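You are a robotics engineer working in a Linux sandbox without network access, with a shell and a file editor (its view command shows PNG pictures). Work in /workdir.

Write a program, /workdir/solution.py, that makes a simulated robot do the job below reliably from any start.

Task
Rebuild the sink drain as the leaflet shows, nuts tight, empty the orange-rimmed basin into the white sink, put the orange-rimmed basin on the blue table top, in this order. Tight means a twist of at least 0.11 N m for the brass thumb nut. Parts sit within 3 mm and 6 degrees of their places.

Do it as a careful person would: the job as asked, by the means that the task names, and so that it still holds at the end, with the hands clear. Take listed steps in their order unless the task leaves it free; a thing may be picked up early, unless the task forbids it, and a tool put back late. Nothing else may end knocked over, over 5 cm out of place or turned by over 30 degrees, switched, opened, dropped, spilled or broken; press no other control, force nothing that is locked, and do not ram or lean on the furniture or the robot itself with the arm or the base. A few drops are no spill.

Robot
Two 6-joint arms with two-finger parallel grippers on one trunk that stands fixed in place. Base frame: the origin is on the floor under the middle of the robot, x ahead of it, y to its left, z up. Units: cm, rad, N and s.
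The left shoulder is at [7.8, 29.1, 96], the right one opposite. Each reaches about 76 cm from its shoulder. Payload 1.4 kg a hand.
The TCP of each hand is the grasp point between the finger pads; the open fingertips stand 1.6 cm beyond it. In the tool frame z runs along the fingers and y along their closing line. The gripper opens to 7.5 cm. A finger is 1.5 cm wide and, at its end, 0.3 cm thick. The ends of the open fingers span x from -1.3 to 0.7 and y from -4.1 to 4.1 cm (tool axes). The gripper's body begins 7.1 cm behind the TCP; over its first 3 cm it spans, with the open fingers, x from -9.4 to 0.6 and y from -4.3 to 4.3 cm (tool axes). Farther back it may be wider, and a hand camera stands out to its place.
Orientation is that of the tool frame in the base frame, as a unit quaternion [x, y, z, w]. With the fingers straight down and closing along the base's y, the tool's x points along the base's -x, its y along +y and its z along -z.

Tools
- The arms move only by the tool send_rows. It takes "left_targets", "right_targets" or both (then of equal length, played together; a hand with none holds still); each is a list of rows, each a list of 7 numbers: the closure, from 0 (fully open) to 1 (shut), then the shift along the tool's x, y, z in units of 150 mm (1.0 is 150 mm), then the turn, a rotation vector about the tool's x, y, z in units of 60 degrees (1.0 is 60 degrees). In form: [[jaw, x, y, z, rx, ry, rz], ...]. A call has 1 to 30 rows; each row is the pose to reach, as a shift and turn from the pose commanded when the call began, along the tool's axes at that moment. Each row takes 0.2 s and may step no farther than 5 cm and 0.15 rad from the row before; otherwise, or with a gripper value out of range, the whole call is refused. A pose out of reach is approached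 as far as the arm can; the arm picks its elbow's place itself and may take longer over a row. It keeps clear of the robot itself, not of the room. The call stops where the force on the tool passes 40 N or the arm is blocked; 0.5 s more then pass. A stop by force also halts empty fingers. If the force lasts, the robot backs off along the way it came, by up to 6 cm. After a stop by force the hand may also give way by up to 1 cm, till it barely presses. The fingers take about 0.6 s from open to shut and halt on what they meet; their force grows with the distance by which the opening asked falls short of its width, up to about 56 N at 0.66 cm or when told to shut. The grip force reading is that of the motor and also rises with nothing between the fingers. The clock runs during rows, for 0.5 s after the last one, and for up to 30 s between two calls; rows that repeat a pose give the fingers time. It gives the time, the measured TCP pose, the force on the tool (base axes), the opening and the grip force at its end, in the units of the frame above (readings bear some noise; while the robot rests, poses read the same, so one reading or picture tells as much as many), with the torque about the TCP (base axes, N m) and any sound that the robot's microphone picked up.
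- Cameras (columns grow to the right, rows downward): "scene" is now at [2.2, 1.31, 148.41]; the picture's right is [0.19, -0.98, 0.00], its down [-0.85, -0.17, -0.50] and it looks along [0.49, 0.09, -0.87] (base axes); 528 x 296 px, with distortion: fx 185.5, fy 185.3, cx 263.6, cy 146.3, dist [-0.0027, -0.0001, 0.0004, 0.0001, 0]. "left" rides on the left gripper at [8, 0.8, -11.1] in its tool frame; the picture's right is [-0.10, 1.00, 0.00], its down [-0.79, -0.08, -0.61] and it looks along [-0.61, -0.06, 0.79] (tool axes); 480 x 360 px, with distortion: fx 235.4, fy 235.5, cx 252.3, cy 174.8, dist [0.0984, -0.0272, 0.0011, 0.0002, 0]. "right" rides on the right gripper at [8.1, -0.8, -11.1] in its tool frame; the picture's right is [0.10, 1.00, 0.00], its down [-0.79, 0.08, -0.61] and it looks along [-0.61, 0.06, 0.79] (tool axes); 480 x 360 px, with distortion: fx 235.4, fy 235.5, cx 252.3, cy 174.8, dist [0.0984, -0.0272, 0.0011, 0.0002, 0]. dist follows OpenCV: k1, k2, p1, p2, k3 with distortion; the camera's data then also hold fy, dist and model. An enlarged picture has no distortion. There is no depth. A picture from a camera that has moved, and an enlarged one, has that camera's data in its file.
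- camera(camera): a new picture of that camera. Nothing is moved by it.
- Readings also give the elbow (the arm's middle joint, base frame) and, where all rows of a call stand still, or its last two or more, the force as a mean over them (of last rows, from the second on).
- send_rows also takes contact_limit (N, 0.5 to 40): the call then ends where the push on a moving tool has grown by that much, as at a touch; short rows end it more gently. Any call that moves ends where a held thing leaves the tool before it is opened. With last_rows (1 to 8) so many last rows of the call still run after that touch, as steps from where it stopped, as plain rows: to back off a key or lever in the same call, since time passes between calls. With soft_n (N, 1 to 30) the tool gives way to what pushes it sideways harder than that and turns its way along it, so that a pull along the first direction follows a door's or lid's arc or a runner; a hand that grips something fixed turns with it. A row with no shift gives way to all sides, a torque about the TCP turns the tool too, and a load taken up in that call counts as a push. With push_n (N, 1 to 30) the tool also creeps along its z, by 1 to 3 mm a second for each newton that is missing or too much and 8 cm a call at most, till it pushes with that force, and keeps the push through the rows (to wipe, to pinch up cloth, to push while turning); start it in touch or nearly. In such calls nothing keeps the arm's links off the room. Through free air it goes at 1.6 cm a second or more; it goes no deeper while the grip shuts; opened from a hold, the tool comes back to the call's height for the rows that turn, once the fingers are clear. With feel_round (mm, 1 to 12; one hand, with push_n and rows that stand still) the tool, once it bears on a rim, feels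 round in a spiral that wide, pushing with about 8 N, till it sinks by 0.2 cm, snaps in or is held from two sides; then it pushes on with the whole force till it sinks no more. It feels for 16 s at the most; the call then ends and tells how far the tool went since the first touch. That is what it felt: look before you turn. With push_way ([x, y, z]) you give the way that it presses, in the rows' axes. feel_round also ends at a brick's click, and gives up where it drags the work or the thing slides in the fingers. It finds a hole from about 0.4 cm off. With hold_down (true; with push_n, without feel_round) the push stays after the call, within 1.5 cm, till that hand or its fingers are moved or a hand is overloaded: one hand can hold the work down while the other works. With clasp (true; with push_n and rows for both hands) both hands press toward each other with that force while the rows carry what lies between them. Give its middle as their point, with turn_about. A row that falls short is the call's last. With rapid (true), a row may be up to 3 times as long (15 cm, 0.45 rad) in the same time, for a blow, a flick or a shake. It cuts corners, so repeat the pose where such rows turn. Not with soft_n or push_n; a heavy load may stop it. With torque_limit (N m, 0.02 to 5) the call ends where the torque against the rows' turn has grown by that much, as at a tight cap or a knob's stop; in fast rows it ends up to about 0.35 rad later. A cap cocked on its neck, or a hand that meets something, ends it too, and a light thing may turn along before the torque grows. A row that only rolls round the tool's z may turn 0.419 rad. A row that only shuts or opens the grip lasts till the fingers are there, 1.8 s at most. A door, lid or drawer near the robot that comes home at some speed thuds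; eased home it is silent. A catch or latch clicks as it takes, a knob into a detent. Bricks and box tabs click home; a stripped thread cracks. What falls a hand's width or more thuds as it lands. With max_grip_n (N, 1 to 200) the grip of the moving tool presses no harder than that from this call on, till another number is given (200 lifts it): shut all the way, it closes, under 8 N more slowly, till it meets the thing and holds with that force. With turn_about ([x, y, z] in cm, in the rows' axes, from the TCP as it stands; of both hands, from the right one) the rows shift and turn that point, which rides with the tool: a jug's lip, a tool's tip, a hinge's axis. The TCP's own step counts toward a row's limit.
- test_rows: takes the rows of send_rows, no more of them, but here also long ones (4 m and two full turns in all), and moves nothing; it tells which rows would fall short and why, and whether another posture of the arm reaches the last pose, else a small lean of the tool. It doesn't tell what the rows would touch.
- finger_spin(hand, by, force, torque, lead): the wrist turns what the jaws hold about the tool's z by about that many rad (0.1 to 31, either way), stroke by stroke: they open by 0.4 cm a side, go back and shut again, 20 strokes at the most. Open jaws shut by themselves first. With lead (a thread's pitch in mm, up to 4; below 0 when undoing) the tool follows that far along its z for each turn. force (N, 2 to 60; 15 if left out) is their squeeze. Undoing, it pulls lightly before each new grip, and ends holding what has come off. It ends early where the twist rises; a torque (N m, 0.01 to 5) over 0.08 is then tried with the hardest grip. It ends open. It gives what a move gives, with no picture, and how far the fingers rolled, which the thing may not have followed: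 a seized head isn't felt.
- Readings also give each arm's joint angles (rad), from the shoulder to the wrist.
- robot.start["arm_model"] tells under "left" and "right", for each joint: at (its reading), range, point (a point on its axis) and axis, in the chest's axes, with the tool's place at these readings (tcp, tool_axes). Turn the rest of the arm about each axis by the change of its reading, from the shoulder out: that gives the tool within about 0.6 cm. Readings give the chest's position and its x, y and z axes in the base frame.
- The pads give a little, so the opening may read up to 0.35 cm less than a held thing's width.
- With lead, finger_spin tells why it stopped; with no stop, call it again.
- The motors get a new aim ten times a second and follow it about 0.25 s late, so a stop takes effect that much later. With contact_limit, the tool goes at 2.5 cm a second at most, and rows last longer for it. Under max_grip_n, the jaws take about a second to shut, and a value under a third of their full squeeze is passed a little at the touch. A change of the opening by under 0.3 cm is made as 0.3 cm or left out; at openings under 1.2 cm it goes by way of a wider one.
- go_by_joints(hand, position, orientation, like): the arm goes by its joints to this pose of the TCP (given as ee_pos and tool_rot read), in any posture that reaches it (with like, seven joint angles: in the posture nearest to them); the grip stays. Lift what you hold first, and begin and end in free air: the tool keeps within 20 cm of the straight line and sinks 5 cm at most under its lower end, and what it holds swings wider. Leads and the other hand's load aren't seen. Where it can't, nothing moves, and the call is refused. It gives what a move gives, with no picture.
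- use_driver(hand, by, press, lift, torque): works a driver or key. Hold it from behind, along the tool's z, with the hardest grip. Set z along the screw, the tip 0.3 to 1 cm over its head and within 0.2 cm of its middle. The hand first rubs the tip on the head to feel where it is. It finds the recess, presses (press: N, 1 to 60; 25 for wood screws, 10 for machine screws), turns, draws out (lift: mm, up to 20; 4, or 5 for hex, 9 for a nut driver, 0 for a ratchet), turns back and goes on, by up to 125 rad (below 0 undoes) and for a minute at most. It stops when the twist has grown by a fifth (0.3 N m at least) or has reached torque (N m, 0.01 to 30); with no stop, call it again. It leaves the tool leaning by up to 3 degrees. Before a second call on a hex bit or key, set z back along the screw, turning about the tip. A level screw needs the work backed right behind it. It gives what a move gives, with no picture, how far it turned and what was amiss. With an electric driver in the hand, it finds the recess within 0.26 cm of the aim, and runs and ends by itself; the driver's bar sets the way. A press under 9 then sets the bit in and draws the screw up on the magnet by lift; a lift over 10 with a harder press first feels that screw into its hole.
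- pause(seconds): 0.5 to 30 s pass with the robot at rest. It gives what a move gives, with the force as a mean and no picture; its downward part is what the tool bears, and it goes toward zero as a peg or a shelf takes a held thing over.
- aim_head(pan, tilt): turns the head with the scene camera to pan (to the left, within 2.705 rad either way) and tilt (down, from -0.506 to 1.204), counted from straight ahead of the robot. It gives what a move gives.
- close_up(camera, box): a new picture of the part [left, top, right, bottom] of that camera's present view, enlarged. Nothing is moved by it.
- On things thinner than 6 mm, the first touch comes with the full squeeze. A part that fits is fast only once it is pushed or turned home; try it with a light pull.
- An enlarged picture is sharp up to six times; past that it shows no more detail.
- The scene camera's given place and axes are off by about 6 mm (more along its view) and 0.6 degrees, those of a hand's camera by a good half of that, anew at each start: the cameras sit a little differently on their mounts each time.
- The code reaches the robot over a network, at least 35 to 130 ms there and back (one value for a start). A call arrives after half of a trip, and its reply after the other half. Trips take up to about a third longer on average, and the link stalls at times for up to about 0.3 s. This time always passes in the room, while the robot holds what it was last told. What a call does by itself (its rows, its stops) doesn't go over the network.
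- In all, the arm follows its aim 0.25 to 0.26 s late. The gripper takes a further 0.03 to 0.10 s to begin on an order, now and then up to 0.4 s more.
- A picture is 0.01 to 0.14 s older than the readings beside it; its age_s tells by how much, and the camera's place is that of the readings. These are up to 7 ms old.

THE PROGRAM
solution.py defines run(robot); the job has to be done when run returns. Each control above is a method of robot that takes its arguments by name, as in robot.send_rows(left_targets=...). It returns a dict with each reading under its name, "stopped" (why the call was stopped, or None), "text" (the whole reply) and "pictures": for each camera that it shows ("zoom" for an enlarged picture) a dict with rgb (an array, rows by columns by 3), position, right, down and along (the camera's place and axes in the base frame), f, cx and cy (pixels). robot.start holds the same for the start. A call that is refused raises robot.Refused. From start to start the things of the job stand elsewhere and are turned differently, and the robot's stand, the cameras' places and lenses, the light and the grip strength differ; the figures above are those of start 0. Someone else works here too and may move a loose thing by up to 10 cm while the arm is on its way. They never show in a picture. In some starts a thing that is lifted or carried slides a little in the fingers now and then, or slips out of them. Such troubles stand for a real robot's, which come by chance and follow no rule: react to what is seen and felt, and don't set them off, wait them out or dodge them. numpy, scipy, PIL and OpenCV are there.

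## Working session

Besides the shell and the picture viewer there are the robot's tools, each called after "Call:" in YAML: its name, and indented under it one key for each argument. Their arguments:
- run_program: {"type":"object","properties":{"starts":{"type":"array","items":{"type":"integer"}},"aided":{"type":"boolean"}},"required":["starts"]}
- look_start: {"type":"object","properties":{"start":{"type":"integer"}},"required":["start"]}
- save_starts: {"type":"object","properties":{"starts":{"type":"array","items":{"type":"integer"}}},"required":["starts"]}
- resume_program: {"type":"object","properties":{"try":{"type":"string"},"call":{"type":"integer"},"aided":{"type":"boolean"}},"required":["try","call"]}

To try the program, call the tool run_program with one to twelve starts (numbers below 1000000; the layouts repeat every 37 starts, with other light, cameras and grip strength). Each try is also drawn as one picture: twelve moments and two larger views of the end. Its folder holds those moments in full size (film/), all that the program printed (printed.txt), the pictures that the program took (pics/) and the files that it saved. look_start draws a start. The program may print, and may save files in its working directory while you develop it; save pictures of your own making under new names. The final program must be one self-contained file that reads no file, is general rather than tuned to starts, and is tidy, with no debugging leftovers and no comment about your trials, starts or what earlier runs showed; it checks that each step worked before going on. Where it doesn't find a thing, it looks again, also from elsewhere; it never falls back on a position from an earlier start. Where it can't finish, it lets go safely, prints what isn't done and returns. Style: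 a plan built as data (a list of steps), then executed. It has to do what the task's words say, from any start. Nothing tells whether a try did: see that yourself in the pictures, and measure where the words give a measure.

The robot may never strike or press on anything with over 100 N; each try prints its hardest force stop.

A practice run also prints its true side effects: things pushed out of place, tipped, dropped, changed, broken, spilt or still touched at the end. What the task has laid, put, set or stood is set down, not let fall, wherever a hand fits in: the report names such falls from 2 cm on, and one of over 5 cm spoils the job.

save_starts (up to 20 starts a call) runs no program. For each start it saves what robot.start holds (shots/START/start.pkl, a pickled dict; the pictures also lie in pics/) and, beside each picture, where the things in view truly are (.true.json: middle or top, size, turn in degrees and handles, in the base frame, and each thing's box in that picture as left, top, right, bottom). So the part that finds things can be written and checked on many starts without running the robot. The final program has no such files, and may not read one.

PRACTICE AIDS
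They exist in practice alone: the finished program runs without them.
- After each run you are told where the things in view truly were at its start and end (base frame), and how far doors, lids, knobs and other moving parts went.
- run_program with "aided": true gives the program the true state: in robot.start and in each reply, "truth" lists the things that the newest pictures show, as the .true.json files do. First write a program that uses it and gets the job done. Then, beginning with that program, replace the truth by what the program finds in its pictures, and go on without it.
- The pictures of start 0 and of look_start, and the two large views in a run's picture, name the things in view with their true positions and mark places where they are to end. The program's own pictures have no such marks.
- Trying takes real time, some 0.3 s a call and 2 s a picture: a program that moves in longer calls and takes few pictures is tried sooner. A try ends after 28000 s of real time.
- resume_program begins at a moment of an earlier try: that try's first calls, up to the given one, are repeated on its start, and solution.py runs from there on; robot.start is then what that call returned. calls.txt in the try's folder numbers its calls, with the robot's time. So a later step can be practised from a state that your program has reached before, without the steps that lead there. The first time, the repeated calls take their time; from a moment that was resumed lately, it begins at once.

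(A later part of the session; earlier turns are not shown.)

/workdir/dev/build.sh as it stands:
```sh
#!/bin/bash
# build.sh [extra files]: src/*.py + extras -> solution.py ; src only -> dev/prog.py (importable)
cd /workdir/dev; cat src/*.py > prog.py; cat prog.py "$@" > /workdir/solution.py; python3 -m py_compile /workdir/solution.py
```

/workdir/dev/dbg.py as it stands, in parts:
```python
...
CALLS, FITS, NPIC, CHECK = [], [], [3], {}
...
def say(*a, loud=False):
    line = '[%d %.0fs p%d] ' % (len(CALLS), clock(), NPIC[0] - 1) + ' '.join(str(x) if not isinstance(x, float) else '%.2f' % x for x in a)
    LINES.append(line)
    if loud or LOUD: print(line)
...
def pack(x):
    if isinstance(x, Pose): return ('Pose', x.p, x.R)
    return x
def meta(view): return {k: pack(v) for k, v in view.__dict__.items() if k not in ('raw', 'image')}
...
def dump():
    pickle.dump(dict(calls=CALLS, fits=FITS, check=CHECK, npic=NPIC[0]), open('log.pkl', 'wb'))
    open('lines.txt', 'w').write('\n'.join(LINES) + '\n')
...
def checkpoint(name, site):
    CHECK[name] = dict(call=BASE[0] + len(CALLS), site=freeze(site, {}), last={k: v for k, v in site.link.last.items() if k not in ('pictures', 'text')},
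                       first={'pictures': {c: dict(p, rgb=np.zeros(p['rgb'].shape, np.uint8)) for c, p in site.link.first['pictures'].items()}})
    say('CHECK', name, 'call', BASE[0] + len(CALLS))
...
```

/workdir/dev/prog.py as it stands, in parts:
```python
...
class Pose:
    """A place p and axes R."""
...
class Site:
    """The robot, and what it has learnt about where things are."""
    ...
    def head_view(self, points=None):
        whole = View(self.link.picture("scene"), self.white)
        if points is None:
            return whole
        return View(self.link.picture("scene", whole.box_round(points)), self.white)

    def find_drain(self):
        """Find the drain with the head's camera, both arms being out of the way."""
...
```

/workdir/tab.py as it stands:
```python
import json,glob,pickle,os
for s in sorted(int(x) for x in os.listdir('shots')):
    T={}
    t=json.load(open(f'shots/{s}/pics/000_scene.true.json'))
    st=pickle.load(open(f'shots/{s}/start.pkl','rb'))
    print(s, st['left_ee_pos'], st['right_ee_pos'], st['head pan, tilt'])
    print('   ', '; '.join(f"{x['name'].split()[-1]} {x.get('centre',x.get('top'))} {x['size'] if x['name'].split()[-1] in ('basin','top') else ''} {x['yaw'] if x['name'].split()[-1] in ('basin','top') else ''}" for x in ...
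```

```bash
cd /workdir/dev; cat t6.py; echo ------; cat t9.py; echo -----; cat t10.py; echo -----; cat t11.py; echo ----; cat d2.py; echo ----; cat d3.py; echo; cat ana.py
```

```text
def around(c,r,h): return c+np.vstack([circle(r,0,12),circle(r,h,12)])
def tips_at(p,heading,lean): return Pose(p,hand_axes(heading,lean))@Pose(-TIP)
def st(h,n,tag): say(tag,'gap',h.gap,'grip',h.grip_force,'F',h.force,'tip',h.pose()(TIP),'truth',tr(h.link,n))
def pick(s,h,n,c,R,H,ends,pre,hold,lean,turned=0,**o):
    hd=h.bearing(c)+turned
    h.set_gap(pre,rows=1); s.travel(h,tips_at(c+UP*(H+1.5),hd,lean)); h.settle(within=.2)
    f=fit(h.look(around(c,R+2,H)),n,Pose(c),0.7,0.02); c=f.pose.p; assert f.good(.5)
    h.settle(tips_at(c+UP*(H+0.6),hd,lean))
    v=h.look(around(c,R+1,H)); f=fit(v,n,Pose(c),0.3,0.02); c=f.pose.p; assert f.good(.5)
    yaw=find_holes(v,f.pose) if n=='grate' else 0
    h.settle(tips_at(c+UP*ends,hd,lean),tries=2); st(h,n,'down'); down=h.pose()
    h.set_gap(hold,rows=2,**o); st(h,n,'gripped'); held=down.inverse()@Pose(c,rot_z(yaw)); say('held0',held.p); held.p[1]=0
    h.move(h.goal.shifted(UP*2),5,rest=2); c=c+UP*2
    v=h.look(around(c,R+1,H)); f=fit(v,n,v.tool@held,0.25,0.04); st(h,n,'lifted'); assert f.good(.5)
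    held=v.tool.inverse()@f.pose; say('held',held.p,'tilt',np.degrees(f.pose.axis[:2]))
    return held
def place(s,h,n,held,R,H,seat,release,lean,turned=0,first=2.5,second=0.2,off=np.zeros(3),stay=False):
    hd=h.bearing(s.drain)+turned; Rt=hand_axes(hd,lean); d=s.drain
    def pose(z):
        R_=swing(Rt@held.axis,UP)@Rt
        if n=='grate': x=(R_@held.R)[:,0]; R_=rot_z(wrap(np.radians(89)-np.arctan2(x[1],x[0]),np.pi))@R_
        return Pose(d+off+UP*z-R_@held.p,R_)
    s.travel(h,pose(first),H)
    for z in (first,second):
        h.settle(pose(z))
        v=h.look(np.vstack([around(d,6,0),around(d+off+UP*z,R,H)]))
        f=fit(v,n,v.tool@held,0.15,0.04)
        g=fit(v,'drain',Pose(d),0.3,0.01)
        say('drain',g.pose.p-s.drain,g.support,'part',f.pose.p-g.pose.p,np.degrees(f.pose.axis[:2]),f.support); st(h,n,'z%.1f'%z)
        if g.support>.25: d=g.pose.p
        assert f.good(.5)
        P=f.pose
        if n=='grate':
            a=np.arctan2(P.R[1,0],P.R[0,0]); b=find_holes(v,P,a); say('holes',np.degrees(a),b and np.degrees(b)); P=Pose(P.p,swing(UP,P.axis)@rot_z(b or a))
        held=v.tool.inverse()@P
    h.settle(pose(z)); ok=h.press(pose(seat)); h.look(around(d,6,0)); st(h,n,'seated %s'%ok)
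    if stay: return d,held
    h.set_gap(release); st(h,n,'released')
    if n=='ball': h.set_gap(1.3)
    h.move(h.goal.shifted(UP*(71-h.goal(TIP)[2])),5,rest=1); h.look(around(d,6,0)); st(h,n,'up')
XY=dict(cup=[49.6,16.8],ball=[44.6,33.5],ring=[40.5,25.5],funnel=[58.5,22.4],sieve=[39.5,48.7],grate=[55.4,37],nut=[36.7,35.5],nut2=[31.3,21])
at=lambda n:np.r_[XY[n],74]+[1.15,-0.9,0]
------
def st2(h,n,tag,pt=None):
    say(tag,'gap',h.gap,'grip',h.grip_force,'F',h.force,'T',np.array(h.link.last[h.name+'_wrist_torque']),'pt',h.pose()(TIP if pt is None else pt),'truth',tr(h.link,n))
OUTER=[Rim(FLANGE_RADIUS,0.0)]
def put_on(s,h,n,held,off,lean,turned,zs,R,H):
    d=s.drain
    Rt=hand_axes(h.bearing(d)+turned,lean); side=rot_z(h.bearing(d))[:,1]
    def pose(z,slant=0):
        R_=swing(Rt@held.axis,UP)@Rt
        if n=='grate': x=(R_@held.R)[:,0]; R_=rot_z(wrap(np.radians(88.8)-np.arctan2(x[1],x[0]),np.pi))@R_
        return Pose(d+off+UP*z+slant*side-R_@held.p,R_)
    h.lag[:]=0
    s.travel(h,pose(1.05+3,1.0),1.4)
    for up,slant,look in ((2.3,.75,0),(1.7,.55,1),(1.2,.35,0),(.8,.18,1),(.45,0,0)):
        m=h.creep(pose(1.05+up,slant),held.p,(.5,.5,.5)); say('creep',up,'miss',m,'lag',h.lag[:3],'truth',tr(h.link,n))
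        if look:
            v=h.look(np.vstack([around(d,6,0),around(d+off+UP*(1+up),R,H)]))
            f=fit(v,n,v.tool@held,0.15,0.04); g=fit(v,'drain',Pose(d),0.3,0.01,OUTER)
            say('drain',g.pose.p-s.drain,g.support,'part',f.pose.p-g.pose.p-off,np.degrees(f.pose.axis[:2]),f.support)
            P=f.pose
            if n=='grate':
                a=np.arctan2(P.R[1,0],P.R[0,0]); b=find_holes(v,P,a); say('holes',np.degrees(a),b and np.degrees(b)); P=Pose(P.p,swing(UP,P.axis)@rot_z(b or a))
            d=g.pose.p; held=v.tool.inverse()@P; say('held',held.p)
    for z in zs:
        m=h.creep(pose(z),held.p,(.5,.5,0)); say('down',z,'miss',m); st2(h,n,'',held.p)
    h.look(around(d,6,0))
    return d+off,held
def run(robot):
    try:
        s=resumed(robot); h=s.left
        c=h.pose()(TIP)-UP*1.0
        v=h.look(around(c,5.5,2)); f=fit(v,'grate',Pose(c),0.3,0.04); held=v.tool.inverse()@Pose(f.pose.p,swing(UP,f.pose.axis)@rot_z(find_holes(v,f.pose)))
        put_on(s,h,'grate',held,np.zeros(3),.36,0,(1.1,.7,.2,-.3,-.7),4.7,2.2)
        h.set_gap(2.4); h.move(h.goal.shifted(UP*3),5,rest=1); h.look(around(s.drain,6,0)); st2(h,'grate','up'); checkpoint('grate',s)
        h.lag[:]=0
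        held=pick(s,h,'nut',at('nut'),0.9,1.4,0.6,3.0,1.2,0.36); checkpoint('nutheld',s)
        s.stud,s.held=put_on(s,h,'nut',held,3.9*rot_z(np.radians(88.8))[:,0],0.36,0.5,(1.1,.7,.3,-.1,-.5),1,1.4); checkpoint('on',s)
        g=h.goal
        for a in (-.3,-.6,-.9,-1.2):
            h.follow([g.turned(rot_z(b),s.stud) for b in (a+.2,a+.1,a)],8); st2(h,'nut','turn %.1f'%a,s.held.p)
        h.look(around(s.drain,6,0)); checkpoint('turned',s)
    except Exception: print(traceback.format_exc()[-600:])
    finally: dump()
-----
def run(robot):
    try:
        s=resumed(robot); h=s.left; b=h.bearing(s.drain); h.lag[:]=0
        def P(a,z=0.2): return tips_at(np.r_[s.stud[:2],s.drain[2]+z],b+a,0.3)
        def arc(a,b_,d=.118): return [P(x) for x in np.linspace(a,b_,int(abs(b_-a)/d)+2)]
        now=-1.3
        for N in (10,15,20,28,38,56):
            h.set_gap(2.7,rows=1)
            h.follow(arc(now,0.5)+arc(.5,.3),12); st2(h,'nut','back')
            h.closure=1.0; h.send([h.aimed_at()]*2,max_grip_n=N); st2(h,'nut','shut %d'%N); now=.3
            for k in range(5):
                h.follow(arc(now,now-.1,.05)[1:],12); now-=.1
                st2(h,'nut','N %d a %.1f head %.1f'%(N,now,np.degrees(heading_of(h.pose())-b-now)))
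            checkpoint('N%d'%N,s)
        h.look(around(s.drain,6,0))
    except Exception: print(traceback.format_exc()[-600:])
    finally: dump()
-----
def rim_grip(c,az,beta,sign,depth,wedge=0.36):
    er=rot_z(az)[:,0]; z=-np.cos(beta)*UP-np.sin(beta)*er; y=sign*(np.cos(beta)*er-np.sin(beta)*UP)
    R=np.c_[np.cross(y,z),y,z]@rot_y(-wedge)
    return Pose(c+er*14.2+UP*10.85+depth*z,R)@Pose(-TIP)
def keep(v): FITS.append(dict(view=meta(v),kind='ball',pose=pack(Pose()),rims=None,support=0))
def run(robot):
    try:
        s=resumed(robot); h=s.right; c=np.array([52.6,-48.9,74.])
        s.park(s.left); s.rise(h,92)
        for hd,el,pos in ():
            P=s.view_pose(h,np.array(pos,float),hd,el,0,above=.2); say(P.p,h.room(P))
            if h.room(P)>0: h.sweep(P,92); h.move(P,rest=2); keep(h.look())
        b=h.bearing(c)
        P=s.view_pose(h,c+UP*11,b,0.8,36); say(P.p,h.room(P)); h.sweep(P,92); h.move(P,rest=2)
        v=h.look(); f=fit(v,'basin',Pose(c),1.0,.02); f=fit(v,'basin',f.pose,.5,.02); say(f.pose.p,f.support); c=np.r_[f.pose.p[:2],74]; s.c=c
        for sign in (1,-1): say(sign,[round(h.room(rim_grip(c,b+np.pi+a,.65,sign,5)),2) for a in np.arange(-1.5,1.6,.25)])
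        checkpoint('seen',s)
        az=b+np.pi+.5; sign=max((1,-1),key=lambda k:h.room(rim_grip(c,az,.65,k,5))); say('sign',sign); s.az,s.sign=az,sign
        G=lambda d:rim_grip(c,az,.65,sign,d)
        h.set_gap(5.0,rows=1); h.sweep(G(-6),90); h.settle(within=.15); keep(h.look())
        h.move(G(4.0),5,rest=1); h.settle(within=.15); keep(h.look()); st2(h,'basin','in')
        h.set_gap(0,rows=3); st2(h,'basin','shut'); keep(h.look()); checkpoint('shut',s)
        g=h.goal
        for k in (1,2,3,4,5,5,5):
            h.move(g.shifted(UP*k),4,rest=1); now=h.pose(); m=np.r_[h.goal.p-now.p,turn_of(h.goal.R@now.R.T)]; h.lag+=0.8*m
            st2(h,'basin','lift %d miss %s lag %s'%(k,m,h.lag))
        v=h.look(); fit(v,'basin',Pose(c+UP*5),1.5,.1); s.head_view(around(c,18,18)); checkpoint('lifted',s)
    except Exception: print(traceback.format_exc()[-600:])
    finally: dump()
----
from prog import *
import itertools
np.set_printoptions(precision=2,suppress=True,linewidth=200)
def rim_grip(c,az,beta,sign,depth,wedge=0.36):
    er=rot_z(az)[:,0]; z=-np.cos(beta)*UP-np.sin(beta)*er; y=sign*(np.cos(beta)*er-np.sin(beta)*UP)
    R=np.c_[np.cross(y,z),y,z]@rot_y(-wedge)
    return Pose(c+er*14.2+UP*10.85+depth*z,R)@Pose(-TIP)
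SH=np.vstack([circle(16,10.2,24),circle(14.5,11.6,24),circle(10.7,0,24)])
def path(d,sign,psi,theta,lipxy,tmax=1.7):
    G=rim_grip(np.zeros(3),psi,.68,sign,4); lip=np.array([14.,0,11.5]); out=[]
    for t in np.linspace(0,tmax,9):
        R=rot_z(theta)@rot_y(t); B=Pose(np.r_[d[:2]+lipxy,0]-R@lip,R); B=B.shifted(UP*(77-B(SH)[:,2].min())); out.append((B,B@G))
    return out
def score(d,*a):
    r=9;cl=9;qs=[]
    for B,T in path(d,*a):
        q=inverse(-1,T); r=min(r,joint_room(q)); P=B(SH)-np.r_[d[:2],0]; qs.append(q)
        tap=np.sqrt(np.maximum(15-P[:,0],0)**2+(P[:,1]+6)**2+np.maximum(94-P[:,2],0)**2).min()
        cl=min(cl,tap,(22+.3*(P[:,2]-74)-P[:,0]).min(),B(SH)[:,0].min()-14)
        if r<0: break
    return r,cl,qs
if __name__=='__main__':
  D=[np.array([x,y,67.]) for x in (36.9,51.9) for y in (-10,5)]
  res=[]
  for sign in (1,-1):
    for psi in np.radians([-150,-120,-90,-70,70,90,120,150,180]):
        for theta in np.radians(np.arange(-180,180,20)):
            w=[]
            for d in D:
                best=max((min(r,cl/12),l) for l in [(0,0),(-8,0),(-8,-5),(0,-5),(-8,5),(5,0)] for r,cl,_ in [score(d,sign,psi,theta,np.array(l))])
                w.append(best)
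                if best[0]<0: break
            res.append((min(x[0] for x in w),sign,np.degrees(psi).round(),np.degrees(theta).round(),[(round(float(a),2),l) for a,l in w]))
  for r in sorted(res,key=lambda r:-r[0])[:25]: print('%.2f %d %d %d'%r[:4],r[4])
----
from d2 import *
def one(d,sign,psi,theta,lipxy,t,h=77):
    G=rim_grip(np.zeros(3),psi,.68,sign,4); lip=np.array([14.,0,11.5])
    R=rot_z(theta)@rot_y(t); B=Pose(np.r_[d[:2]+lipxy,0]-R@lip,R); B=B.shifted(UP*(h-B(SH)[:,2].min()))
    q=inverse(-1,B@G); P=B(SH)-np.r_[d[:2],0]
    tap=np.sqrt(np.maximum(15-P[:,0],0)**2+(P[:,1]+6)**2+np.maximum(94-P[:,2],0)**2).min()
    cl=min(tap,(22+.3*(P[:,2]-74)-P[:,0]).min(),B(SH)[:,0].min()-14)
    return min(joint_room(q),cl/12),q
if __name__=='__main__':
  TH=np.radians(np.arange(-180,180,15))
  for d in [np.array([x,y,67.]) for x,y in ((36.9,-10),(51.9,5))]:
    print(d,'      ',' '.join('%4d'%round(np.degrees(t)) for t in TH))
    for sign,psi in ((1,90),(-1,90),(1,-90),(-1,-90),(1,-120),(-1,-120),(1,120),(-1,120)):
        for t in (0,.8,1.2,1.65):
            print('%2d %4d t=%.2f            '%(sign,psi,t),' '.join((lambda x:'%4d'%round(100*x) if x>0 else '   .')(max(one(d,sign,np.radians(psi),th,np.array(l),t)[0] for l in [(x,y) for x in (-9,0,7) for y in (-6,0,6)])) for th in TH))

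from prog import *
import pickle,glob,json,sys,os
from mont import mont
np.set_printoptions(precision=2,suppress=True,linewidth=200)
def unpack(x): return Pose(x[1],x[2]) if isinstance(x,tuple) and len(x)==3 and isinstance(x[0],str) else x
def rundir(d):
    a=str(d).split('.'); return glob.glob('/workdir/runs/%03d_start%s'%(int(a[0]),a[1] if len(a)>1 else '*'))[0]
class Run:
    def __init__(s,d=-1):
        s.dir=rundir(d)
        s.__dict__.update(pickle.load(open(s.dir+'/log.pkl','rb'))); s.pics=sorted(glob.glob(s.dir+'/pics/*.png'),key=lambda f:int(os.path.basename(f).split('_')[0]))
        s.off=len(s.pics)-getattr(s,'npic',len(s.pics))
    def bgr(s,i): return cv2.imread(s.pics[i+s.off])
    def pic(s,i):
        p=json.load(open(s.pics[i+s.off][:-4]+'.json')); p['rgb']=s.bgr(i)[:,:,::-1]; return p
    def view(s,m):
        v=View(s.pic(m['index']),m['white']); v.__dict__.update({k:unpack(x) for k,x in m.items()}); return v
def show(v): return (255*(v.image[:,:,::-1]/max(.6,np.percentile(v.image,99))).clip(0,1)**.8).astype(np.uint8)
def draw(v,kind,pose,im=None,rims=None,col=(0,0,255)):
    im=show(v) if im is None else im
    P=pose(outline(kind,pose,v.camera.p,rims)[0])
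    for u in v.pixels(P[v.sees(P)]): cv2.circle(im,tuple(np.int32(u*16).tolist()),10,col,-1,cv2.LINE_AA,4)
    return im
def pics(R,idx,cols=4,scale=0.7):
    ims=[]
    for i in idx:
        F=[f for f in R.fits if f['view']['index']==i]
        if F:
            v=R.view(F[-1]['view']); im=show(v); last={f['kind']:f for f in F}
            for f in last.values(): draw(R.view(f['view']),f['kind'],unpack(f['pose']),im,f['rims'] and [Rim(*r) for r in f['rims']],(0,0,255) if f['support']>.6 else (255,0,255))
        else: im=show(View(R.pic(i)))
        cv2.putText(im,str(i),(3,22),0,0.8,(0,255,0),2); ims.append(im)
    mont(ims,cols,scale=scale,gain=False)
if __name__=='__main__':
    pics(Run(sys.argv[1]),eval('np.r_[%s]'%sys.argv[2]),int(sys.argv[3]) if len(sys.argv)>3 else 4,float(sys.argv[4]) if len(sys.argv)>4 else 0.7)
```

```bash
cd /workdir; python3 tab.py | head -90; ls runs
```

```text
0 [29.26, 16.11, 101.19] [25.92, -8.52, 101.19] [0.192, 1.052]
    cup [64.1, 19.7, 76.0]  ; ball [30.8, 36.5, 75.1]  ; ring [29.9, 20.9, 74.4]  ; funnel [47.2, 20.6, 75.7]  ; sieve [38.4, 21.5, 74.7]  ; grate [49.3, 35.0, 75.1]  ; nut [24.2, 40.1, 74.7]  ; nut [38.5, 33.7, 74.7]  ; basin [51.3, -41.6, 79.8] [32.0, 30.7, 11.6] -43.0; top [57.9, -5.0, 74.0] [128.0, 70.0] -90.0; rest [30.9, 28.0, 74.2]  
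1 [25.6, 47.2, 101.08] [25.75, -9.02, 101.22] [0.183, 1.051]
    cup [49.6, 16.8, 76.0]  ; ball [44.6, 33.5, 75.1]  ; ring [40.5, 25.5, 74.4]  ; funnel [58.5, 22.4, 75.7]  ; sieve [39.5, 48.7, 74.7]  ; grate [55.4, 37.0, 75.1]  ; nut [36.7, 35.5, 74.7]  ; nut [31.3, 21.0, 74.7]  ; basin [52.6, -47.5, 79.8] [32.0, 30.7, 11.6] -40.0; top [57.9, -5.0, 74.0] [128.0, 70.0] -90.0; rest [30.9, 28.0, 74.2]  
2 [26.57, 45.55, 101.03] [25.36, -10.09, 101.17] [0.082, 1.045]
    cup [28.4, 18.5, 76.0]  ; ball [53.4, 11.5, 75.5]  ; ring [36.3, 16.5, 74.4]  ; funnel [62.3, 20.3, 75.7]  ; sieve [44.2, 22.7, 74.7]  ; grate [55.5, 43.1, 75.1]  ; nut [33.5, 41.5, 74.7]  ; nut [42.6, 39.2, 74.7]  ; basin [50.1, -48.1, 79.8] [32.0, 30.7, 11.6] -15.0; top [62.9, -5.0, 74.0] [128.0, 70.0] -90.0; rest [35.9, 28.0, 74.2]  
3 [22.43, 49.99, 101.08] [26.81, -3.87, 101.14] [-0.068, 1.056]
    cup [61.6, 38.9, 76.0]  ; ball [43.9, 42.9, 75.1]  ; ring [54.0, 30.4, 74.4]  ; funnel [24.5, 49.0, 75.7]  ; sieve [41.6, 29.7, 74.7]  ; grate [59.8, 49.7, 75.1]  ; nut [32.6, 47.4, 74.7]  ; nut [49.5, 44.8, 74.7]  ; basin [44.4, -35.7, 79.8] [32.0, 30.7, 11.6] 111.0; top [57.9, 5.0, 74.0] [128.0, 70.0] -90.0; rest [30.9, 38.0, 74.2]  
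4 [26.43, 46.28, 101.13] [25.51, -9.88, 101.16] [0.086, 1.038]
    cup [56.4, 34.2, 76.0]  ; ball [45.9, 13.2, 75.1]  ; ring [46.3, 44.1, 74.4]  ; funnel [44.8, 26.6, 75.7]  ; sieve [32.5, 15.2, 74.7]  ; grate [60.1, 22.5, 75.1]  ; nut [47.2, 35.8, 74.7]  ; nut [39.4, 17.9, 74.7]  ; basin [55.3, -51.2, 79.8] [32.0, 30.7, 11.6] 28.0; top [62.9, -10.0, 74.0] [128.0, 70.0] -90.0; rest [35.9, 23.0, 74.2]  
5 [27.91, 43.58, 100.97] [27.68, -18.66, 101.21] [0.007, 1.059]
    cup [34.7, 16.7, 76.0]  ; ball [27.0, 5.7, 75.5]  ; ring [31.8, 34.3, 74.4]  ; funnel [60.0, 8.3, 75.7]  ; sieve [43.3, 15.4, 74.7]  ; grate [53.9, 32.7, 75.1]  ; nut [62.5, 19.3, 74.7]  ; nut [44.9, 44.2, 74.7]  ; basin [45.0, -53.5, 79.8] [32.0, 30.7, 11.6] -60.0; top [57.9, -10.0, 74.0] [128.0, 70.0] -90.0; rest [30.9, 23.0, 74.2]  
6 [29.14, 16.3, 101.2] [26.85, -4.65, 101.19] [-0.023, 1.115]
    cup [31.9, 49.8, 76.0]  ; ball [23.9, 38.1, 75.1]  ; ring [48.7, 24.8, 74.4]  ; funnel [40.1, 26.7, 75.7]  ; sieve [35.2, 36.7, 74.7]  ; grate [48.1, 38.2, 75.1]  ; nut [25.5, 25.2, 74.7]  ; nut [28.4, 42.3, 74.7]  ; basin [46.9, -40.9, 79.8] [32.0, 30.7, 11.6] 22.0; top [52.9, 0.0, 74.0] [128.0, 70.0] -90.0; rest [25.9, 33.0, 74.2]  
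7 [29.29, 16.16, 101.21] [26.0, -8.2, 101.21] [0.236, 1.08]
    cup [32.1, 36.2, 76.0]  ; ball [26.1, 39.7, 75.1]  ; ring [36.5, 44.6, 74.4]  ; funnel [48.6, 17.5, 75.7]  ; sieve [40.2, 27.4, 74.7]  ; grate [56.2, 32.9, 75.1]  ; nut [26.4, 27.8, 74.7]  ; nut [34.4, 20.4, 74.7]  ; basin [47.0, -46.1, 79.8] [32.0, 30.7, 11.6] -157.0; top [57.9, -5.0, 74.0] [128.0, 70.0] -90.0; rest [30.9, 28.0, 74.2]  
8 [30.39, 13.89, 101.24] [25.26, -10.38, 101.18] [-0.042, 1.052]
    cup [39.6, 29.0, 76.0]  ; ball [35.4, 18.0, 75.1]  ; ring [26.7, 24.0, 74.4]  ; funnel [53.6, 18.7, 75.7]  ; sieve [24.1, 42.1, 74.7]  ; grate [40.0, 43.8, 75.1]  ; nut [47.2, 21.2, 74.7]  ; nut [40.2, 23.4, 74.7]  ; basin [41.0, -43.5, 79.8] [32.0, 30.7, 11.6] -162.0; top [52.9, 0.0, 74.0] [128.0, 70.0] -90.0; rest [25.9, 33.0, 74.2]  
9 [26.51, 6.74, 101.23] [31.96, -23.14, 101.2] [0.051, 1.152]
    cup [20.7, 32.9, 76.0]  ; ball [20.3, 12.1, 75.1]  ; ring [27.4, 11.5, 74.4]  ; funnel [45.1, 24.1, 75.7]  ; sieve [40.5, 10.3, 74.7]  ; grate [36.8, 36.1, 75.1]  ; nut [25.2, 19.5, 74.7]  ; nut [27.7, 27.3, 74.7]  ; basin [43.7, -50.5, 79.8] [32.0, 30.7, 11.6] 29.0; top [47.9, -10.0, 74.0] [128.0, 70.0] -90.0; rest [20.9, 23.0, 74.2]  
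10 [19.71, 52.44, 101.11] [27.1, -3.08, 101.18] [-0.012, 1.052]
    cup [28.2, 44.1, 76.0]  ; ball [35.2, 42.8, 75.1]  ; ring [35.8, 29.5, 74.4]  ; funnel [52.5, 29.6, 75.7]  ; sieve [36.3, 53.8, 74.7]  ; grate [53.5, 40.1, 75.1]  ; nut [26.6, 55.2, 74.7]  ; nut [50.3, 48.9, 74.7]  ; basin [46.2, -35.4, 79.8] [32.0, 30.7, 11.6] -70.0; top [52.9, 5.0, 74.0] [128.0, 70.0] -90.0; rest [25.9, 38.0, 74.2]  
11 [25.96, 46.25, 100.84] [25.44, -9.97, 101.14] [0.201, 1.089]
    cup [32.4, 35.2, 76.0]  ; ball [21.4, 16.0, 75.1]  ; ring [50.1, 42.0, 74.4]  ; funnel [27.3, 15.7, 75.7]  ; sieve [43.0, 12.0, 74.7]  ; grate [49.3, 21.6, 75.1]  ; nut [23.1, 32.2, 74.7]  ; nut [33.9, 19.5, 74.7]  ; basin [52.9, -44.6, 79.8] [32.0, 30.7, 11.6] 176.0; top [52.9, -10.0, 74.0] [128.0, 70.0] -90.0; rest [25.9, 23.0, 74.2]  
12 [22.08, 49.94, 101.27] [27.15, -2.52, 101.1] [-0.044, 1.066]
    cup [57.8, 35.9, 76.0]  ; ball [28.5, 23.5, 75.1]  ; ring [35.1, 31.4, 74.4]  ; funnel [46.5, 37.9, 75.7]  ; sieve [45.9, 29.3, 74.7]  ; grate [52.1, 50.9, 75.1]  ; nut [33.7, 52.6, 74.7]  ; nut [34.3, 48.8, 74.7]  ; basin [50.9, -34.2, 79.8] [32.0, 30.7, 11.6] -34.0; top [62.9, 5.0, 74.0] [128.0, 70.0] -90.0; rest [35.9, 38.0, 74.2]  
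13 [32.97, 31.69, 101.21] [26.77, -4.98, 101.12] [0.019, 1.049]
    cup [52.0, 47.1, 76.0]  ; ball [36.5, 46.5, 75.1]  ; ring [33.4, 29.6, 74.4]  ; funnel [48.5, 24.7, 75.7]  ; sieve [28.7, 49.1, 74.7]  ; grate [46.1, 36.5, 75.1]  ; nut [43.2, 54.4, 74.7]  ; nut [36.5, 37.6, 74.7]  ; basin [46.2, -32.8, 79.8] [32.0, 30.7, 11.6] -13.0; top [57.9, 5.0, 74.0] [128.0, 70.0] -90.0; rest [30.9, 38.0, 74.2]  
14 [32.52, 22.45, 101.18] [26.15, -7.97, 101.18] [0.019, 1.063]
    cup [42.6, 25.5, 76.0]  ; ball [57.8, 50.6, 75.1]  ; ring [28.1, 26.0, 74.4]  ; funnel [50.8, 24.5, 75.7]  ; sieve [30.7, 50.3, 74.7]  ; grate [41.9, 36.2, 75.1]  ; nut [35.1, 25.4, 74.7]  ; nut [42.0, 52.8, 74.7]  ; basin [53.6, -36.3, 79.8] [32.0, 30.7, 11.6] 169.0; top [57.9, 0.0, 74.0] [128.0, 70.0] -90.0; rest [30.9, 33.0, 74.2]  
15 [26.34, 45.67, 100.9] [29.77, -14.9, 101.17] [0.248, 1.093]
    cup [48.3, 17.0, 76.0]  ; ball [29.2, 20.1, 75.1]  ; ring [35.9, 27.4, 74.4]  ; funnel [57.2, 25.3, 75.7]  ; sieve [48.2, 30.7, 74.7]  ; grate [30.6, 39.7, 75.1]  ; nut [47.6, 23.7, 74.7]  ; nut [42.2, 13.6, 74.7]  ; basin [41.6, -46.2, 79.8] [32.0, 30.7, 11.6] -156.0; top [52.9, -5.0, 74.0] [128.0, 70.0] -90.0; rest [25.9, 28.0, 74.2]  
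16 [27.18, 44.62, 101.02] [30.33, -13.94, 101.16] [-0.04, 0.885]
    cup [45.8, 27.8, 76.0]  ; ring [43.2, 17.7, 74.4]  ; funnel [51.7, 12.4, 75.7]  ; sieve [43.5, 38.7, 74.7]  ; grate [56.6, 23.1, 75.1]  ; nut [31.8, 8.4, 74.7]  ; nut [58.3, 32.9, 74.7]  ; basin [52.6, -47.2, 79.8] [32.0, 30.7, 11.6] -164.0; top [62.9, -10.0, 74.0] [128.0, 70.0] -90.0; rest [35.9, 23.0, 74.2]  
17 [29.65, 15.38, 101.21] [29.87, -14.79, 101.19] [0.075, 1.066]
    cup [39.5, 50.1, 76.0]  ; ball [26.2, 3.9, 75.5]  ; ring [30.2, 19.0, 74.4]  ; funnel [45.5, 19.9, 75.7]  ; sieve [58.5, 16.5, 74.7]  ; grate [54.1, 40.6, 75.1]  ; nut [50.8, 26.8, 74.7]  ; nut [37.0, 13.5, 74.7]  ; basin [48.8, -46.6, 79.8] [32.0, 30.7, 11.6] -20.0; top [57.9, -5.0, 74.0] [128.0, 70.0] -90.0; rest [30.9, 28.0, 74.2]  
18 [31.72, 23.6, 101.22] [26.84, -5.07, 101.21] [-0.077, 1.086]
    cup [33.6, 33.3, 76.0]  ; ball [25.0, 48.6, 75.1]  ; ring [48.1, 29.6, 74.4]  ; funnel [37.4, 49.8, 75.7]  ; sieve [33.8, 41.2, 74.7]  ; grate [52.4, 44.2, 75.1]  ; nut [20.9, 37.7, 74.7]  ; nut [40.7, 36.3, 74.7]  ; basin [39.5, -34.0, 79.8] [32.0, 30.7, 11.6] -17.0; top [52.9, 5.0, 74.0] [128.0, 70.0] -90.0; rest [25.9, 38.0, 74.2]  
19 [25.73, 9.0, 101.22] [25.34, -9.98, 101.2] [0.159, 1.119]
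    cup [24.3, 34.7, 76.0]  ; ball [34.0, 28.9, 75.1]  ; ring [23.6, 14.4, 74.4]  ; funnel [33.7, 11.1, 75.7]  ; sieve [47.5, 17.4, 74.7]  ; grate [48.3, 38.4, 75.1]  ; nut [29.6, 40.9, 74.7]  ; nut [21.3, 8.4, 74.7]  ; basin [44.2, -48.0, 79.8] [32.0, 30.7, 11.6] -124.0; top [52.9, -10.0, 74.0] [128.0, 70.0] -90.0; rest [25.9, 23.0, 74.2]  
002_start1
003_start1
004_start1
005_start1
006_start1
007_start1
008_start1
009_start1
010_start1
011_start1
011_start8
012_start1
012_start8
013_start1
014_start1
015_start1
016_start1
017_start1
018_start1
019_start1
020_start1
021_start1
022_start1
023_start1
024_start1
025_start1
```

View /workdir/start0/pics/000_scene.png

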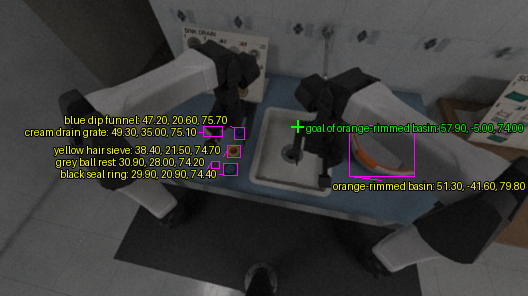

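```bash
cd /workdir/dev; cat > t13.py <<'EOF'
def keep(v): FITS.append(dict(view=meta(v),kind='ball',pose=pack(Pose()),rims=None,support=0))
def run(robot):
    try:
        s=Site(robot); s.find_drain(); d=s.drain; say('drain',d)
        box=lambda xs,ys,z:[[d[0]+x,d[1]+y,z] for x in xs for y in ys]
        keep(s.head_view(box((-25,24),(-18,65),74)))
        keep(s.head_view(box((-25,24),(12,65),74)))
        keep(s.head_view(box((-25,24),(-65,-15),74)+box((-25,24),(-65,-15),86)))
        checkpoint('d',s)
    except Exception: print(traceback.format_exc()[-600:])
    finally: dump()
EOF
./build.sh dbg.py t13.py
```

```text
(no output)
```

Call:
run_program:
  starts: [0,2,3,5,9,11,14,16,17,19]

```text
start 0: the program ran to its end; ended at 13 s after 11 calls; force stops 0; side effects: none; picture: runs/026_start0/film.png
truly, at the start (base frame, cm): teal trap cup middle [64.1, 19.7, 76.0], turned 89.0 degrees; orange float ball middle [30.8, 36.5, 75.1], turned -75.0 degrees; black seal ring middle [29.9, 20.9, 74.4], turned -46.0 degrees; blue dip funnel middle [47.2, 20.6, 75.7], turned -98.0 degrees; yellow hair sieve middle [38.4, 21.5, 74.7], turned 179.0 degrees; cream drain grate middle [49.3, 35.0, 75.1], turned -45.0 degrees; brass thumb nut middle [24.2, 40.1, 74.7], turned -81.0 degrees; brass thumb nut middle [38.5, 33.7, 74.7], turned 108.0 degrees; orange-rimmed basin middle [51.3, -41.6, 79.8], turned -43.0 degrees; blue table top top [57.9, -5.0, 74.0], turned -90.0 degrees; grey ball rest middle [30.9, 28.0, 74.2], turned -90.0 degrees
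truly, at the end (base frame, cm): teal trap cup middle [64.1, 19.7, 76.0], turned 89.0 degrees; orange float ball middle [30.8, 36.5, 75.1], turned -75.0 degrees; black seal ring middle [29.9, 20.9, 74.4], turned -46.0 degrees; blue dip funnel middle [47.2, 20.6, 75.7], turned -98.0 degrees; yellow hair sieve middle [38.4, 21.5, 74.7], turned 179.0 degrees; cream drain grate middle [49.3, 35.0, 75.1], turned -45.0 degrees; brass thumb nut middle [24.2, 40.1, 74.7], turned -81.0 degrees; brass thumb nut middle [38.5, 33.7, 74.7], turned 108.0 degrees; orange-rimmed basin middle [51.3, -41.6, 79.8], turned -43.0 degrees; blue table top top [57.9, -5.0, 74.0], turned -90.0 degrees; grey ball rest middle [30.9, 28.0, 74.2], turned -90.0 degrees

start 2: the program ran to its end; ended at 11 s after 11 calls; force stops 0; side effects: none; picture: runs/026_start2/film.png
truly, at the start (base frame, cm): teal trap cup middle [28.4, 18.5, 76.0], turned 51.0 degrees; orange float ball middle [53.4, 11.5, 75.5], turned -47.0 degrees; black seal ring middle [36.3, 16.5, 74.4], turned 88.0 degrees; blue dip funnel middle [62.3, 20.3, 75.7], turned 109.0 degrees; yellow hair sieve middle [44.2, 22.7, 74.7], turned -106.0 degrees; cream drain grate middle [55.5, 43.1, 75.1], turned 123.0 degrees; brass thumb nut middle [33.5, 41.5, 74.7], turned 119.0 degrees; brass thumb nut middle [42.6, 39.2, 74.7], turned 68.0 degrees; orange-rimmed basin middle [50.1, -48.1, 79.8], turned -15.0 degrees; blue table top top [62.9, -5.0, 74.0], turned -90.0 degrees; grey ball rest middle [35.9, 28.0, 74.2], turned -90.0 degrees
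truly, at the end (base frame, cm): teal trap cup middle [28.4, 18.5, 76.0], turned 51.0 degrees; orange float ball middle [53.4, 11.5, 75.5], turned -47.0 degrees; black seal ring middle [36.3, 16.5, 74.4], turned 88.0 degrees; blue dip funnel middle [62.3, 20.3, 75.7], turned 109.0 degrees; yellow hair sieve middle [44.2, 22.7, 74.7], turned -106.0 degrees; cream drain grate middle [55.5, 43.1, 75.1], turned 123.0 degrees; brass thumb nut middle [33.5, 41.5, 74.7], turned 119.0 degrees; brass thumb nut middle [42.6, 39.2, 74.7], turned 68.0 degrees; orange-rimmed basin middle [50.1, -48.1, 79.8], turned -15.0 degrees; blue table top top [62.9, -5.0, 74.0], turned -90.0 degrees; grey ball rest middle [35.9, 28.0, 74.2], turned -90.0 degrees

start 3: the program ran to its end; ended at 10 s after 11 calls; force stops 0; side effects: none; picture: runs/026_start3/film.png
truly, at the start (base frame, cm): teal trap cup middle [61.6, 38.9, 76.0], turned -179.0 degrees; orange float ball middle [43.9, 42.9, 75.1], turned -101.0 degrees; black seal ring middle [54.0, 30.4, 74.4], turned 64.0 degrees; blue dip funnel middle [24.5, 49.0, 75.7], turned 68.0 degrees; yellow hair sieve middle [41.6, 29.7, 74.7], turned -74.0 degrees; cream drain grate middle [59.8, 49.7, 75.1], turned -81.0 degrees; brass thumb nut middle [32.6, 47.4, 74.7], turned -66.0 degrees; brass thumb nut middle [49.5, 44.8, 74.7], turned 102.0 degrees; orange-rimmed basin middle [44.4, -35.7, 79.8], turned 111.0 degrees; blue table top top [57.9, 5.0, 74.0], turned -90.0 degrees; grey ball rest middle [30.9, 38.0, 74.2], turned -90.0 degrees
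truly, at the end (base frame, cm): teal trap cup middle [61.6, 38.9, 76.0], turned -179.0 degrees; orange float ball middle [43.9, 42.9, 75.1], turned -101.0 degrees; black seal ring middle [54.0, 30.4, 74.4], turned 64.0 degrees; blue dip funnel middle [24.5, 49.0, 75.7], turned 68.0 degrees; yellow hair sieve middle [41.6, 29.7, 74.7], turned -74.0 degrees; cream drain grate middle [59.8, 49.7, 75.1], turned -81.0 degrees; brass thumb nut middle [32.6, 47.4, 74.7], turned -66.0 degrees; brass thumb nut middle [49.5, 44.8, 74.7], turned 102.0 degrees; orange-rimmed basin middle [44.4, -35.7, 79.8], turned 111.0 degrees; blue table top top [57.9, 5.0, 74.0], turned -90.0 degrees; grey ball rest middle [30.9, 38.0, 74.2], turned -90.0 degrees

start 5: the program ran to its end; ended at 11 s after 11 calls; force stops 0; side effects: none; picture: runs/026_start5/film.png
truly, at the start (base frame, cm): teal trap cup middle [34.7, 16.7, 76.0], turned -156.0 degrees; orange float ball middle [27.0, 5.7, 75.5], turned 153.0 degrees; black seal ring middle [31.8, 34.3, 74.4], turned -16.0 degrees; blue dip funnel middle [60.0, 8.3, 75.7], turned 28.0 degrees; yellow hair sieve middle [43.3, 15.4, 74.7], turned 40.0 degrees; cream drain grate middle [53.9, 32.7, 75.1], turned 134.0 degrees; brass thumb nut middle [62.5, 19.3, 74.7], turned 69.0 degrees; brass thumb nut middle [44.9, 44.2, 74.7], turned -47.0 degrees; orange-rimmed basin middle [45.0, -53.5, 79.8], turned -60.0 degrees; blue table top top [57.9, -10.0, 74.0], turned -90.0 degrees; grey ball rest middle [30.9, 23.0, 74.2], turned -90.0 degrees
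truly, at the end (base frame, cm): teal trap cup middle [34.7, 16.7, 76.0], turned -156.0 degrees; orange float ball middle [27.0, 5.7, 75.5], turned 153.0 degrees; black seal ring middle [31.8, 34.3, 74.4], turned -16.0 degrees; blue dip funnel middle [60.0, 8.3, 75.7], turned 28.0 degrees; yellow hair sieve middle [43.3, 15.4, 74.7], turned 40.0 degrees; cream drain grate middle [53.9, 32.7, 75.1], turned 134.0 degrees; brass thumb nut middle [62.5, 19.3, 74.7], turned 69.0 degrees; brass thumb nut middle [44.9, 44.2, 74.7], turned -47.0 degrees; orange-rimmed basin middle [45.0, -53.5, 79.8], turned -60.0 degrees; blue table top top [57.9, -10.0, 74.0], turned -90.0 degrees; grey ball rest middle [30.9, 23.0, 74.2], turned -90.0 degrees

start 9: the program ran to its end; ended at 12 s after 11 calls; force stops 0; side effects: none; picture: runs/026_start9/film.png
truly, at the start (base frame, cm): teal trap cup middle [20.7, 32.9, 76.0], turned -152.0 degrees; orange float ball middle [20.3, 12.1, 75.1], turned 147.0 degrees; black seal ring middle [27.4, 11.5, 74.4], turned -89.0 degrees; blue dip funnel middle [45.1, 24.1, 75.7], turned 81.0 degrees; yellow hair sieve middle [40.5, 10.3, 74.7], turned 49.0 degrees; cream drain grate middle [36.8, 36.1, 75.1], turned -108.0 degrees; brass thumb nut middle [25.2, 19.5, 74.7], turned 179.0 degrees; brass thumb nut middle [27.7, 27.3, 74.7], turned 4.0 degrees; orange-rimmed basin middle [43.7, -50.5, 79.8], turned 29.0 degrees; blue table top top [47.9, -10.0, 74.0], turned -90.0 degrees; grey ball rest middle [20.9, 23.0, 74.2], turned -90.0 degrees
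truly, at the end (base frame, cm): teal trap cup middle [20.7, 32.9, 76.0], turned -152.0 degrees; orange float ball middle [20.3, 12.1, 75.1], turned 147.0 degrees; black seal ring middle [27.4, 11.5, 74.4], turned -89.0 degrees; blue dip funnel middle [45.1, 24.1, 75.7], turned 81.0 degrees; yellow hair sieve middle [40.5, 10.3, 74.7], turned 49.0 degrees; cream drain grate middle [36.8, 36.1, 75.1], turned -108.0 degrees; brass thumb nut middle [25.2, 19.5, 74.7], turned 179.0 degrees; brass thumb nut middle [27.7, 27.3, 74.7], turned 4.0 degrees; orange-rimmed basin middle [43.7, -50.5, 79.8], turned 29.0 degrees; blue table top top [47.9, -10.0, 74.0], turned -90.0 degrees; grey ball rest middle [20.9, 23.0, 74.2], turned -90.0 degrees

start 11: the program ran to its end; ended at 11 s after 11 calls; force stops 0; side effects: none; picture: runs/026_start11/film.png
truly, at the start (base frame, cm): teal trap cup middle [32.4, 35.2, 76.0], turned -114.0 degrees; orange float ball middle [21.4, 16.0, 75.1], turned 162.0 degrees; black seal ring middle [50.1, 42.0, 74.4], turned -57.0 degrees; blue dip funnel middle [27.3, 15.7, 75.7], turned 178.0 degrees; yellow hair sieve middle [43.0, 12.0, 74.7], turned 175.0 degrees; cream drain grate middle [49.3, 21.6, 75.1], turned -87.0 degrees; brass thumb nut middle [23.1, 32.2, 74.7], turned 64.0 degrees; brass thumb nut middle [33.9, 19.5, 74.7], turned -109.0 degrees; orange-rimmed basin middle [52.9, -44.6, 79.8], turned 176.0 degrees; blue table top top [52.9, -10.0, 74.0], turned -90.0 degrees; grey ball rest middle [25.9, 23.0, 74.2], turned -90.0 degrees
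truly, at the end (base frame, cm): teal trap cup middle [32.4, 35.2, 76.0], turned -114.0 degrees; orange float ball middle [21.4, 16.0, 75.1], turned 162.0 degrees; black seal ring middle [50.1, 42.0, 74.4], turned -57.0 degrees; blue dip funnel middle [27.3, 15.7, 75.7], turned 178.0 degrees; yellow hair sieve middle [43.0, 12.0, 74.7], turned 175.0 degrees; cream drain grate middle [49.3, 21.6, 75.1], turned -87.0 degrees; brass thumb nut middle [23.1, 32.2, 74.7], turned 64.0 degrees; brass thumb nut middle [33.9, 19.5, 74.7], turned -109.0 degrees; orange-rimmed basin middle [52.9, -44.6, 79.8], turned 176.0 degrees; blue table top top [52.9, -10.0, 74.0], turned -90.0 degrees; grey ball rest middle [25.9, 23.0, 74.2], turned -90.0 degrees

start 14: the program ran to its end; ended at 12 s after 11 calls; force stops 0; side effects: none; picture: runs/026_start14/film.png
truly, at the start (base frame, cm): teal trap cup middle [42.6, 25.5, 76.0], turned -172.0 degrees; orange float ball middle [57.8, 50.6, 75.1], turned 179.0 degrees; black seal ring middle [28.1, 26.0, 74.4], turned -123.0 degrees; blue dip funnel middle [50.8, 24.5, 75.7], turned -5.0 degrees; yellow hair sieve middle [30.7, 50.3, 74.7], turned -159.0 degrees; cream drain grate middle [41.9, 36.2, 75.1], turned -23.0 degrees; brass thumb nut middle [35.1, 25.4, 74.7], turned 61.0 degrees; brass thumb nut middle [42.0, 52.8, 74.7], turned -114.0 degrees; orange-rimmed basin middle [53.6, -36.3, 79.8], turned 169.0 degrees; blue table top top [57.9, 0.0, 74.0], turned -90.0 degrees; grey ball rest middle [30.9, 33.0, 74.2], turned -90.0 degrees
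truly, at the end (base frame, cm): teal trap cup middle [42.6, 25.5, 76.0], turned -172.0 degrees; orange float ball middle [57.8, 50.6, 75.1], turned 179.0 degrees; black seal ring middle [28.1, 26.0, 74.4], turned -123.0 degrees; blue dip funnel middle [50.8, 24.5, 75.7], turned -5.0 degrees; yellow hair sieve middle [30.7, 50.3, 74.7], turned -159.0 degrees; cream drain grate middle [41.9, 36.2, 75.1], turned -23.0 degrees; brass thumb nut middle [35.1, 25.4, 74.7], turned 61.0 degrees; brass thumb nut middle [42.0, 52.8, 74.7], turned -114.0 degrees; orange-rimmed basin middle [53.6, -36.3, 79.8], turned 169.0 degrees; blue table top top [57.9, 0.0, 74.0], turned -90.0 degrees; grey ball rest middle [30.9, 33.0, 74.2], turned -90.0 degrees

start 16: the program ran to its end; ended at 11 s after 11 calls; force stops 0; side effects: none; picture: runs/026_start16/film.png
truly, at the start (base frame, cm): teal trap cup middle [45.8, 27.8, 76.0], turned 49.0 degrees; black seal ring middle [43.2, 17.7, 74.4], turned -112.0 degrees; blue dip funnel middle [51.7, 12.4, 75.7], turned -91.0 degrees; yellow hair sieve middle [43.5, 38.7, 74.7], turned 4.0 degrees; cream drain grate middle [56.6, 23.1, 75.1], turned 5.0 degrees; brass thumb nut middle [31.8, 8.4, 74.7], turned 138.0 degrees; brass thumb nut middle [58.3, 32.9, 74.7], turned -6.0 degrees; orange-rimmed basin middle [52.6, -47.2, 79.8], turned -164.0 degrees; blue table top top [62.9, -10.0, 74.0], turned -90.0 degrees; grey ball rest middle [35.9, 23.0, 74.2], turned -90.0 degrees
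truly, at the end (base frame, cm): teal trap cup middle [45.8, 27.8, 76.0], turned 49.0 degrees; black seal ring middle [43.2, 17.7, 74.4], turned -112.0 degrees; blue dip funnel middle [51.7, 12.4, 75.7], turned -91.0 degrees; yellow hair sieve middle [43.5, 38.7, 74.7], turned 4.0 degrees; cream drain grate middle [56.6, 23.1, 75.1], turned 5.0 degrees; brass thumb nut middle [31.8, 8.4, 74.7], turned 138.0 degrees; brass thumb nut middle [58.3, 32.9, 74.7], turned -6.0 degrees; orange-rimmed basin middle [52.6, -47.2, 79.8], turned -164.0 degrees; blue table top top [62.9, -10.0, 74.0], turned -90.0 degrees; grey ball rest middle [35.9, 23.0, 74.2], turned -90.0 degrees

start 17: the program ran to its end; ended at 12 s after 11 calls; force stops 0; side effects: none; picture: runs/026_start17/film.png
truly, at the start (base frame, cm): teal trap cup middle [39.5, 50.1, 76.0], turned 70.0 degrees; orange float ball middle [26.2, 3.9, 75.5], turned -119.0 degrees; black seal ring middle [30.2, 19.0, 74.4], turned 134.0 degrees; blue dip funnel middle [45.5, 19.9, 75.7], turned -81.0 degrees; yellow hair sieve middle [58.5, 16.5, 74.7], turned 14.0 degrees; cream drain grate middle [54.1, 40.6, 75.1], turned 153.0 degrees; brass thumb nut middle [50.8, 26.8, 74.7], turned -169.0 degrees; brass thumb nut middle [37.0, 13.5, 74.7], turned -174.0 degrees; orange-rimmed basin middle [48.8, -46.6, 79.8], turned -20.0 degrees; blue table top top [57.9, -5.0, 74.0], turned -90.0 degrees; grey ball rest middle [30.9, 28.0, 74.2], turned -90.0 degrees
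truly, at the end (base frame, cm): teal trap cup middle [39.5, 50.1, 76.0], turned 70.0 degrees; orange float ball middle [26.2, 3.9, 75.5], turned -119.0 degrees; black seal ring middle [30.2, 19.0, 74.4], turned 134.0 degrees; blue dip funnel middle [45.5, 19.9, 75.7], turned -81.0 degrees; yellow hair sieve middle [58.5, 16.5, 74.7], turned 14.0 degrees; cream drain grate middle [54.1, 40.6, 75.1], turned 153.0 degrees; brass thumb nut middle [50.8, 26.8, 74.7], turned -169.0 degrees; brass thumb nut middle [37.0, 13.5, 74.7], turned -174.0 degrees; orange-rimmed basin middle [48.8, -46.6, 79.8], turned -20.0 degrees; blue table top top [57.9, -5.0, 74.0], turned -90.0 degrees; grey ball rest middle [30.9, 28.0, 74.2], turned -90.0 degrees

start 19: the program ran to its end; ended at 13 s after 11 calls; force stops 0; side effects: none; picture: runs/026_start19/film.png
truly, at the start (base frame, cm): teal trap cup middle [24.3, 34.7, 76.0], turned 168.0 degrees; orange float ball middle [34.0, 28.9, 75.1], turned 121.0 degrees; black seal ring middle [23.6, 14.4, 74.4], turned -109.0 degrees; blue dip funnel middle [33.7, 11.1, 75.7], turned -25.0 degrees; yellow hair sieve middle [47.5, 17.4, 74.7], turned -174.0 degrees; cream drain grate middle [48.3, 38.4, 75.1], turned -144.0 degrees; brass thumb nut middle [29.6, 40.9, 74.7], turned -169.0 degrees; brass thumb nut middle [21.3, 8.4, 74.7], turned -79.0 degrees; orange-rimmed basin middle [44.2, -48.0, 79.8], turned -124.0 degrees; blue table top top [52.9, -10.0, 74.0], turned -90.0 degrees; grey ball rest middle [25.9, 23.0, 74.2], turned -90.0 degrees
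truly, at the end (base frame, cm): teal trap cup middle [24.3, 34.7, 76.0], turned 168.0 degrees; orange float ball middle [34.0, 28.9, 75.1], turned 121.0 degrees; black seal ring middle [23.6, 14.4, 74.4], turned -109.0 degrees; blue dip funnel middle [33.7, 11.1, 75.7], turned -25.0 degrees; yellow hair sieve middle [47.5, 17.4, 74.7], turned -174.0 degrees; cream drain grate middle [48.3, 38.4, 75.1], turned -144.0 degrees; brass thumb nut middle [29.6, 40.9, 74.7], turned -169.0 degrees; brass thumb nut middle [21.3, 8.4, 74.7], turned -79.0 degrees; orange-rimmed basin middle [44.2, -48.0, 79.8], turned -124.0 degrees; blue table top top [52.9, -10.0, 74.0], turned -90.0 degrees; grey ball rest middle [25.9, 23.0, 74.2], turned -90.0 degrees
```

```bash
cd /workdir; ls runs | tail -12; ls runs/026_start0 runs/026_start0/pics
```

```text
024_start1
025_start1
026_start0
026_start11
026_start14
026_start16
026_start17
026_start19
026_start2
026_start3
026_start5
026_start9
runs/026_start0:
calls.txt
film
film.png
lines.txt
log.pkl
pics
printed.txt
solution.py

runs/026_start0/pics:
000_left.json
000_left.png
000_right.json
000_right.png
000_scene.json
000_scene.png
005_scene.json
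005_scene.png
006_zoom.json
006_zoom.png
007_scene.json
007_scene.png
008_zoom.json
008_zoom.png
009_scene.json
009_scene.png
010_zoom.json
010_zoom.png
011_scene.json
011_scene.png
012_zoom.json
012_zoom.png
```

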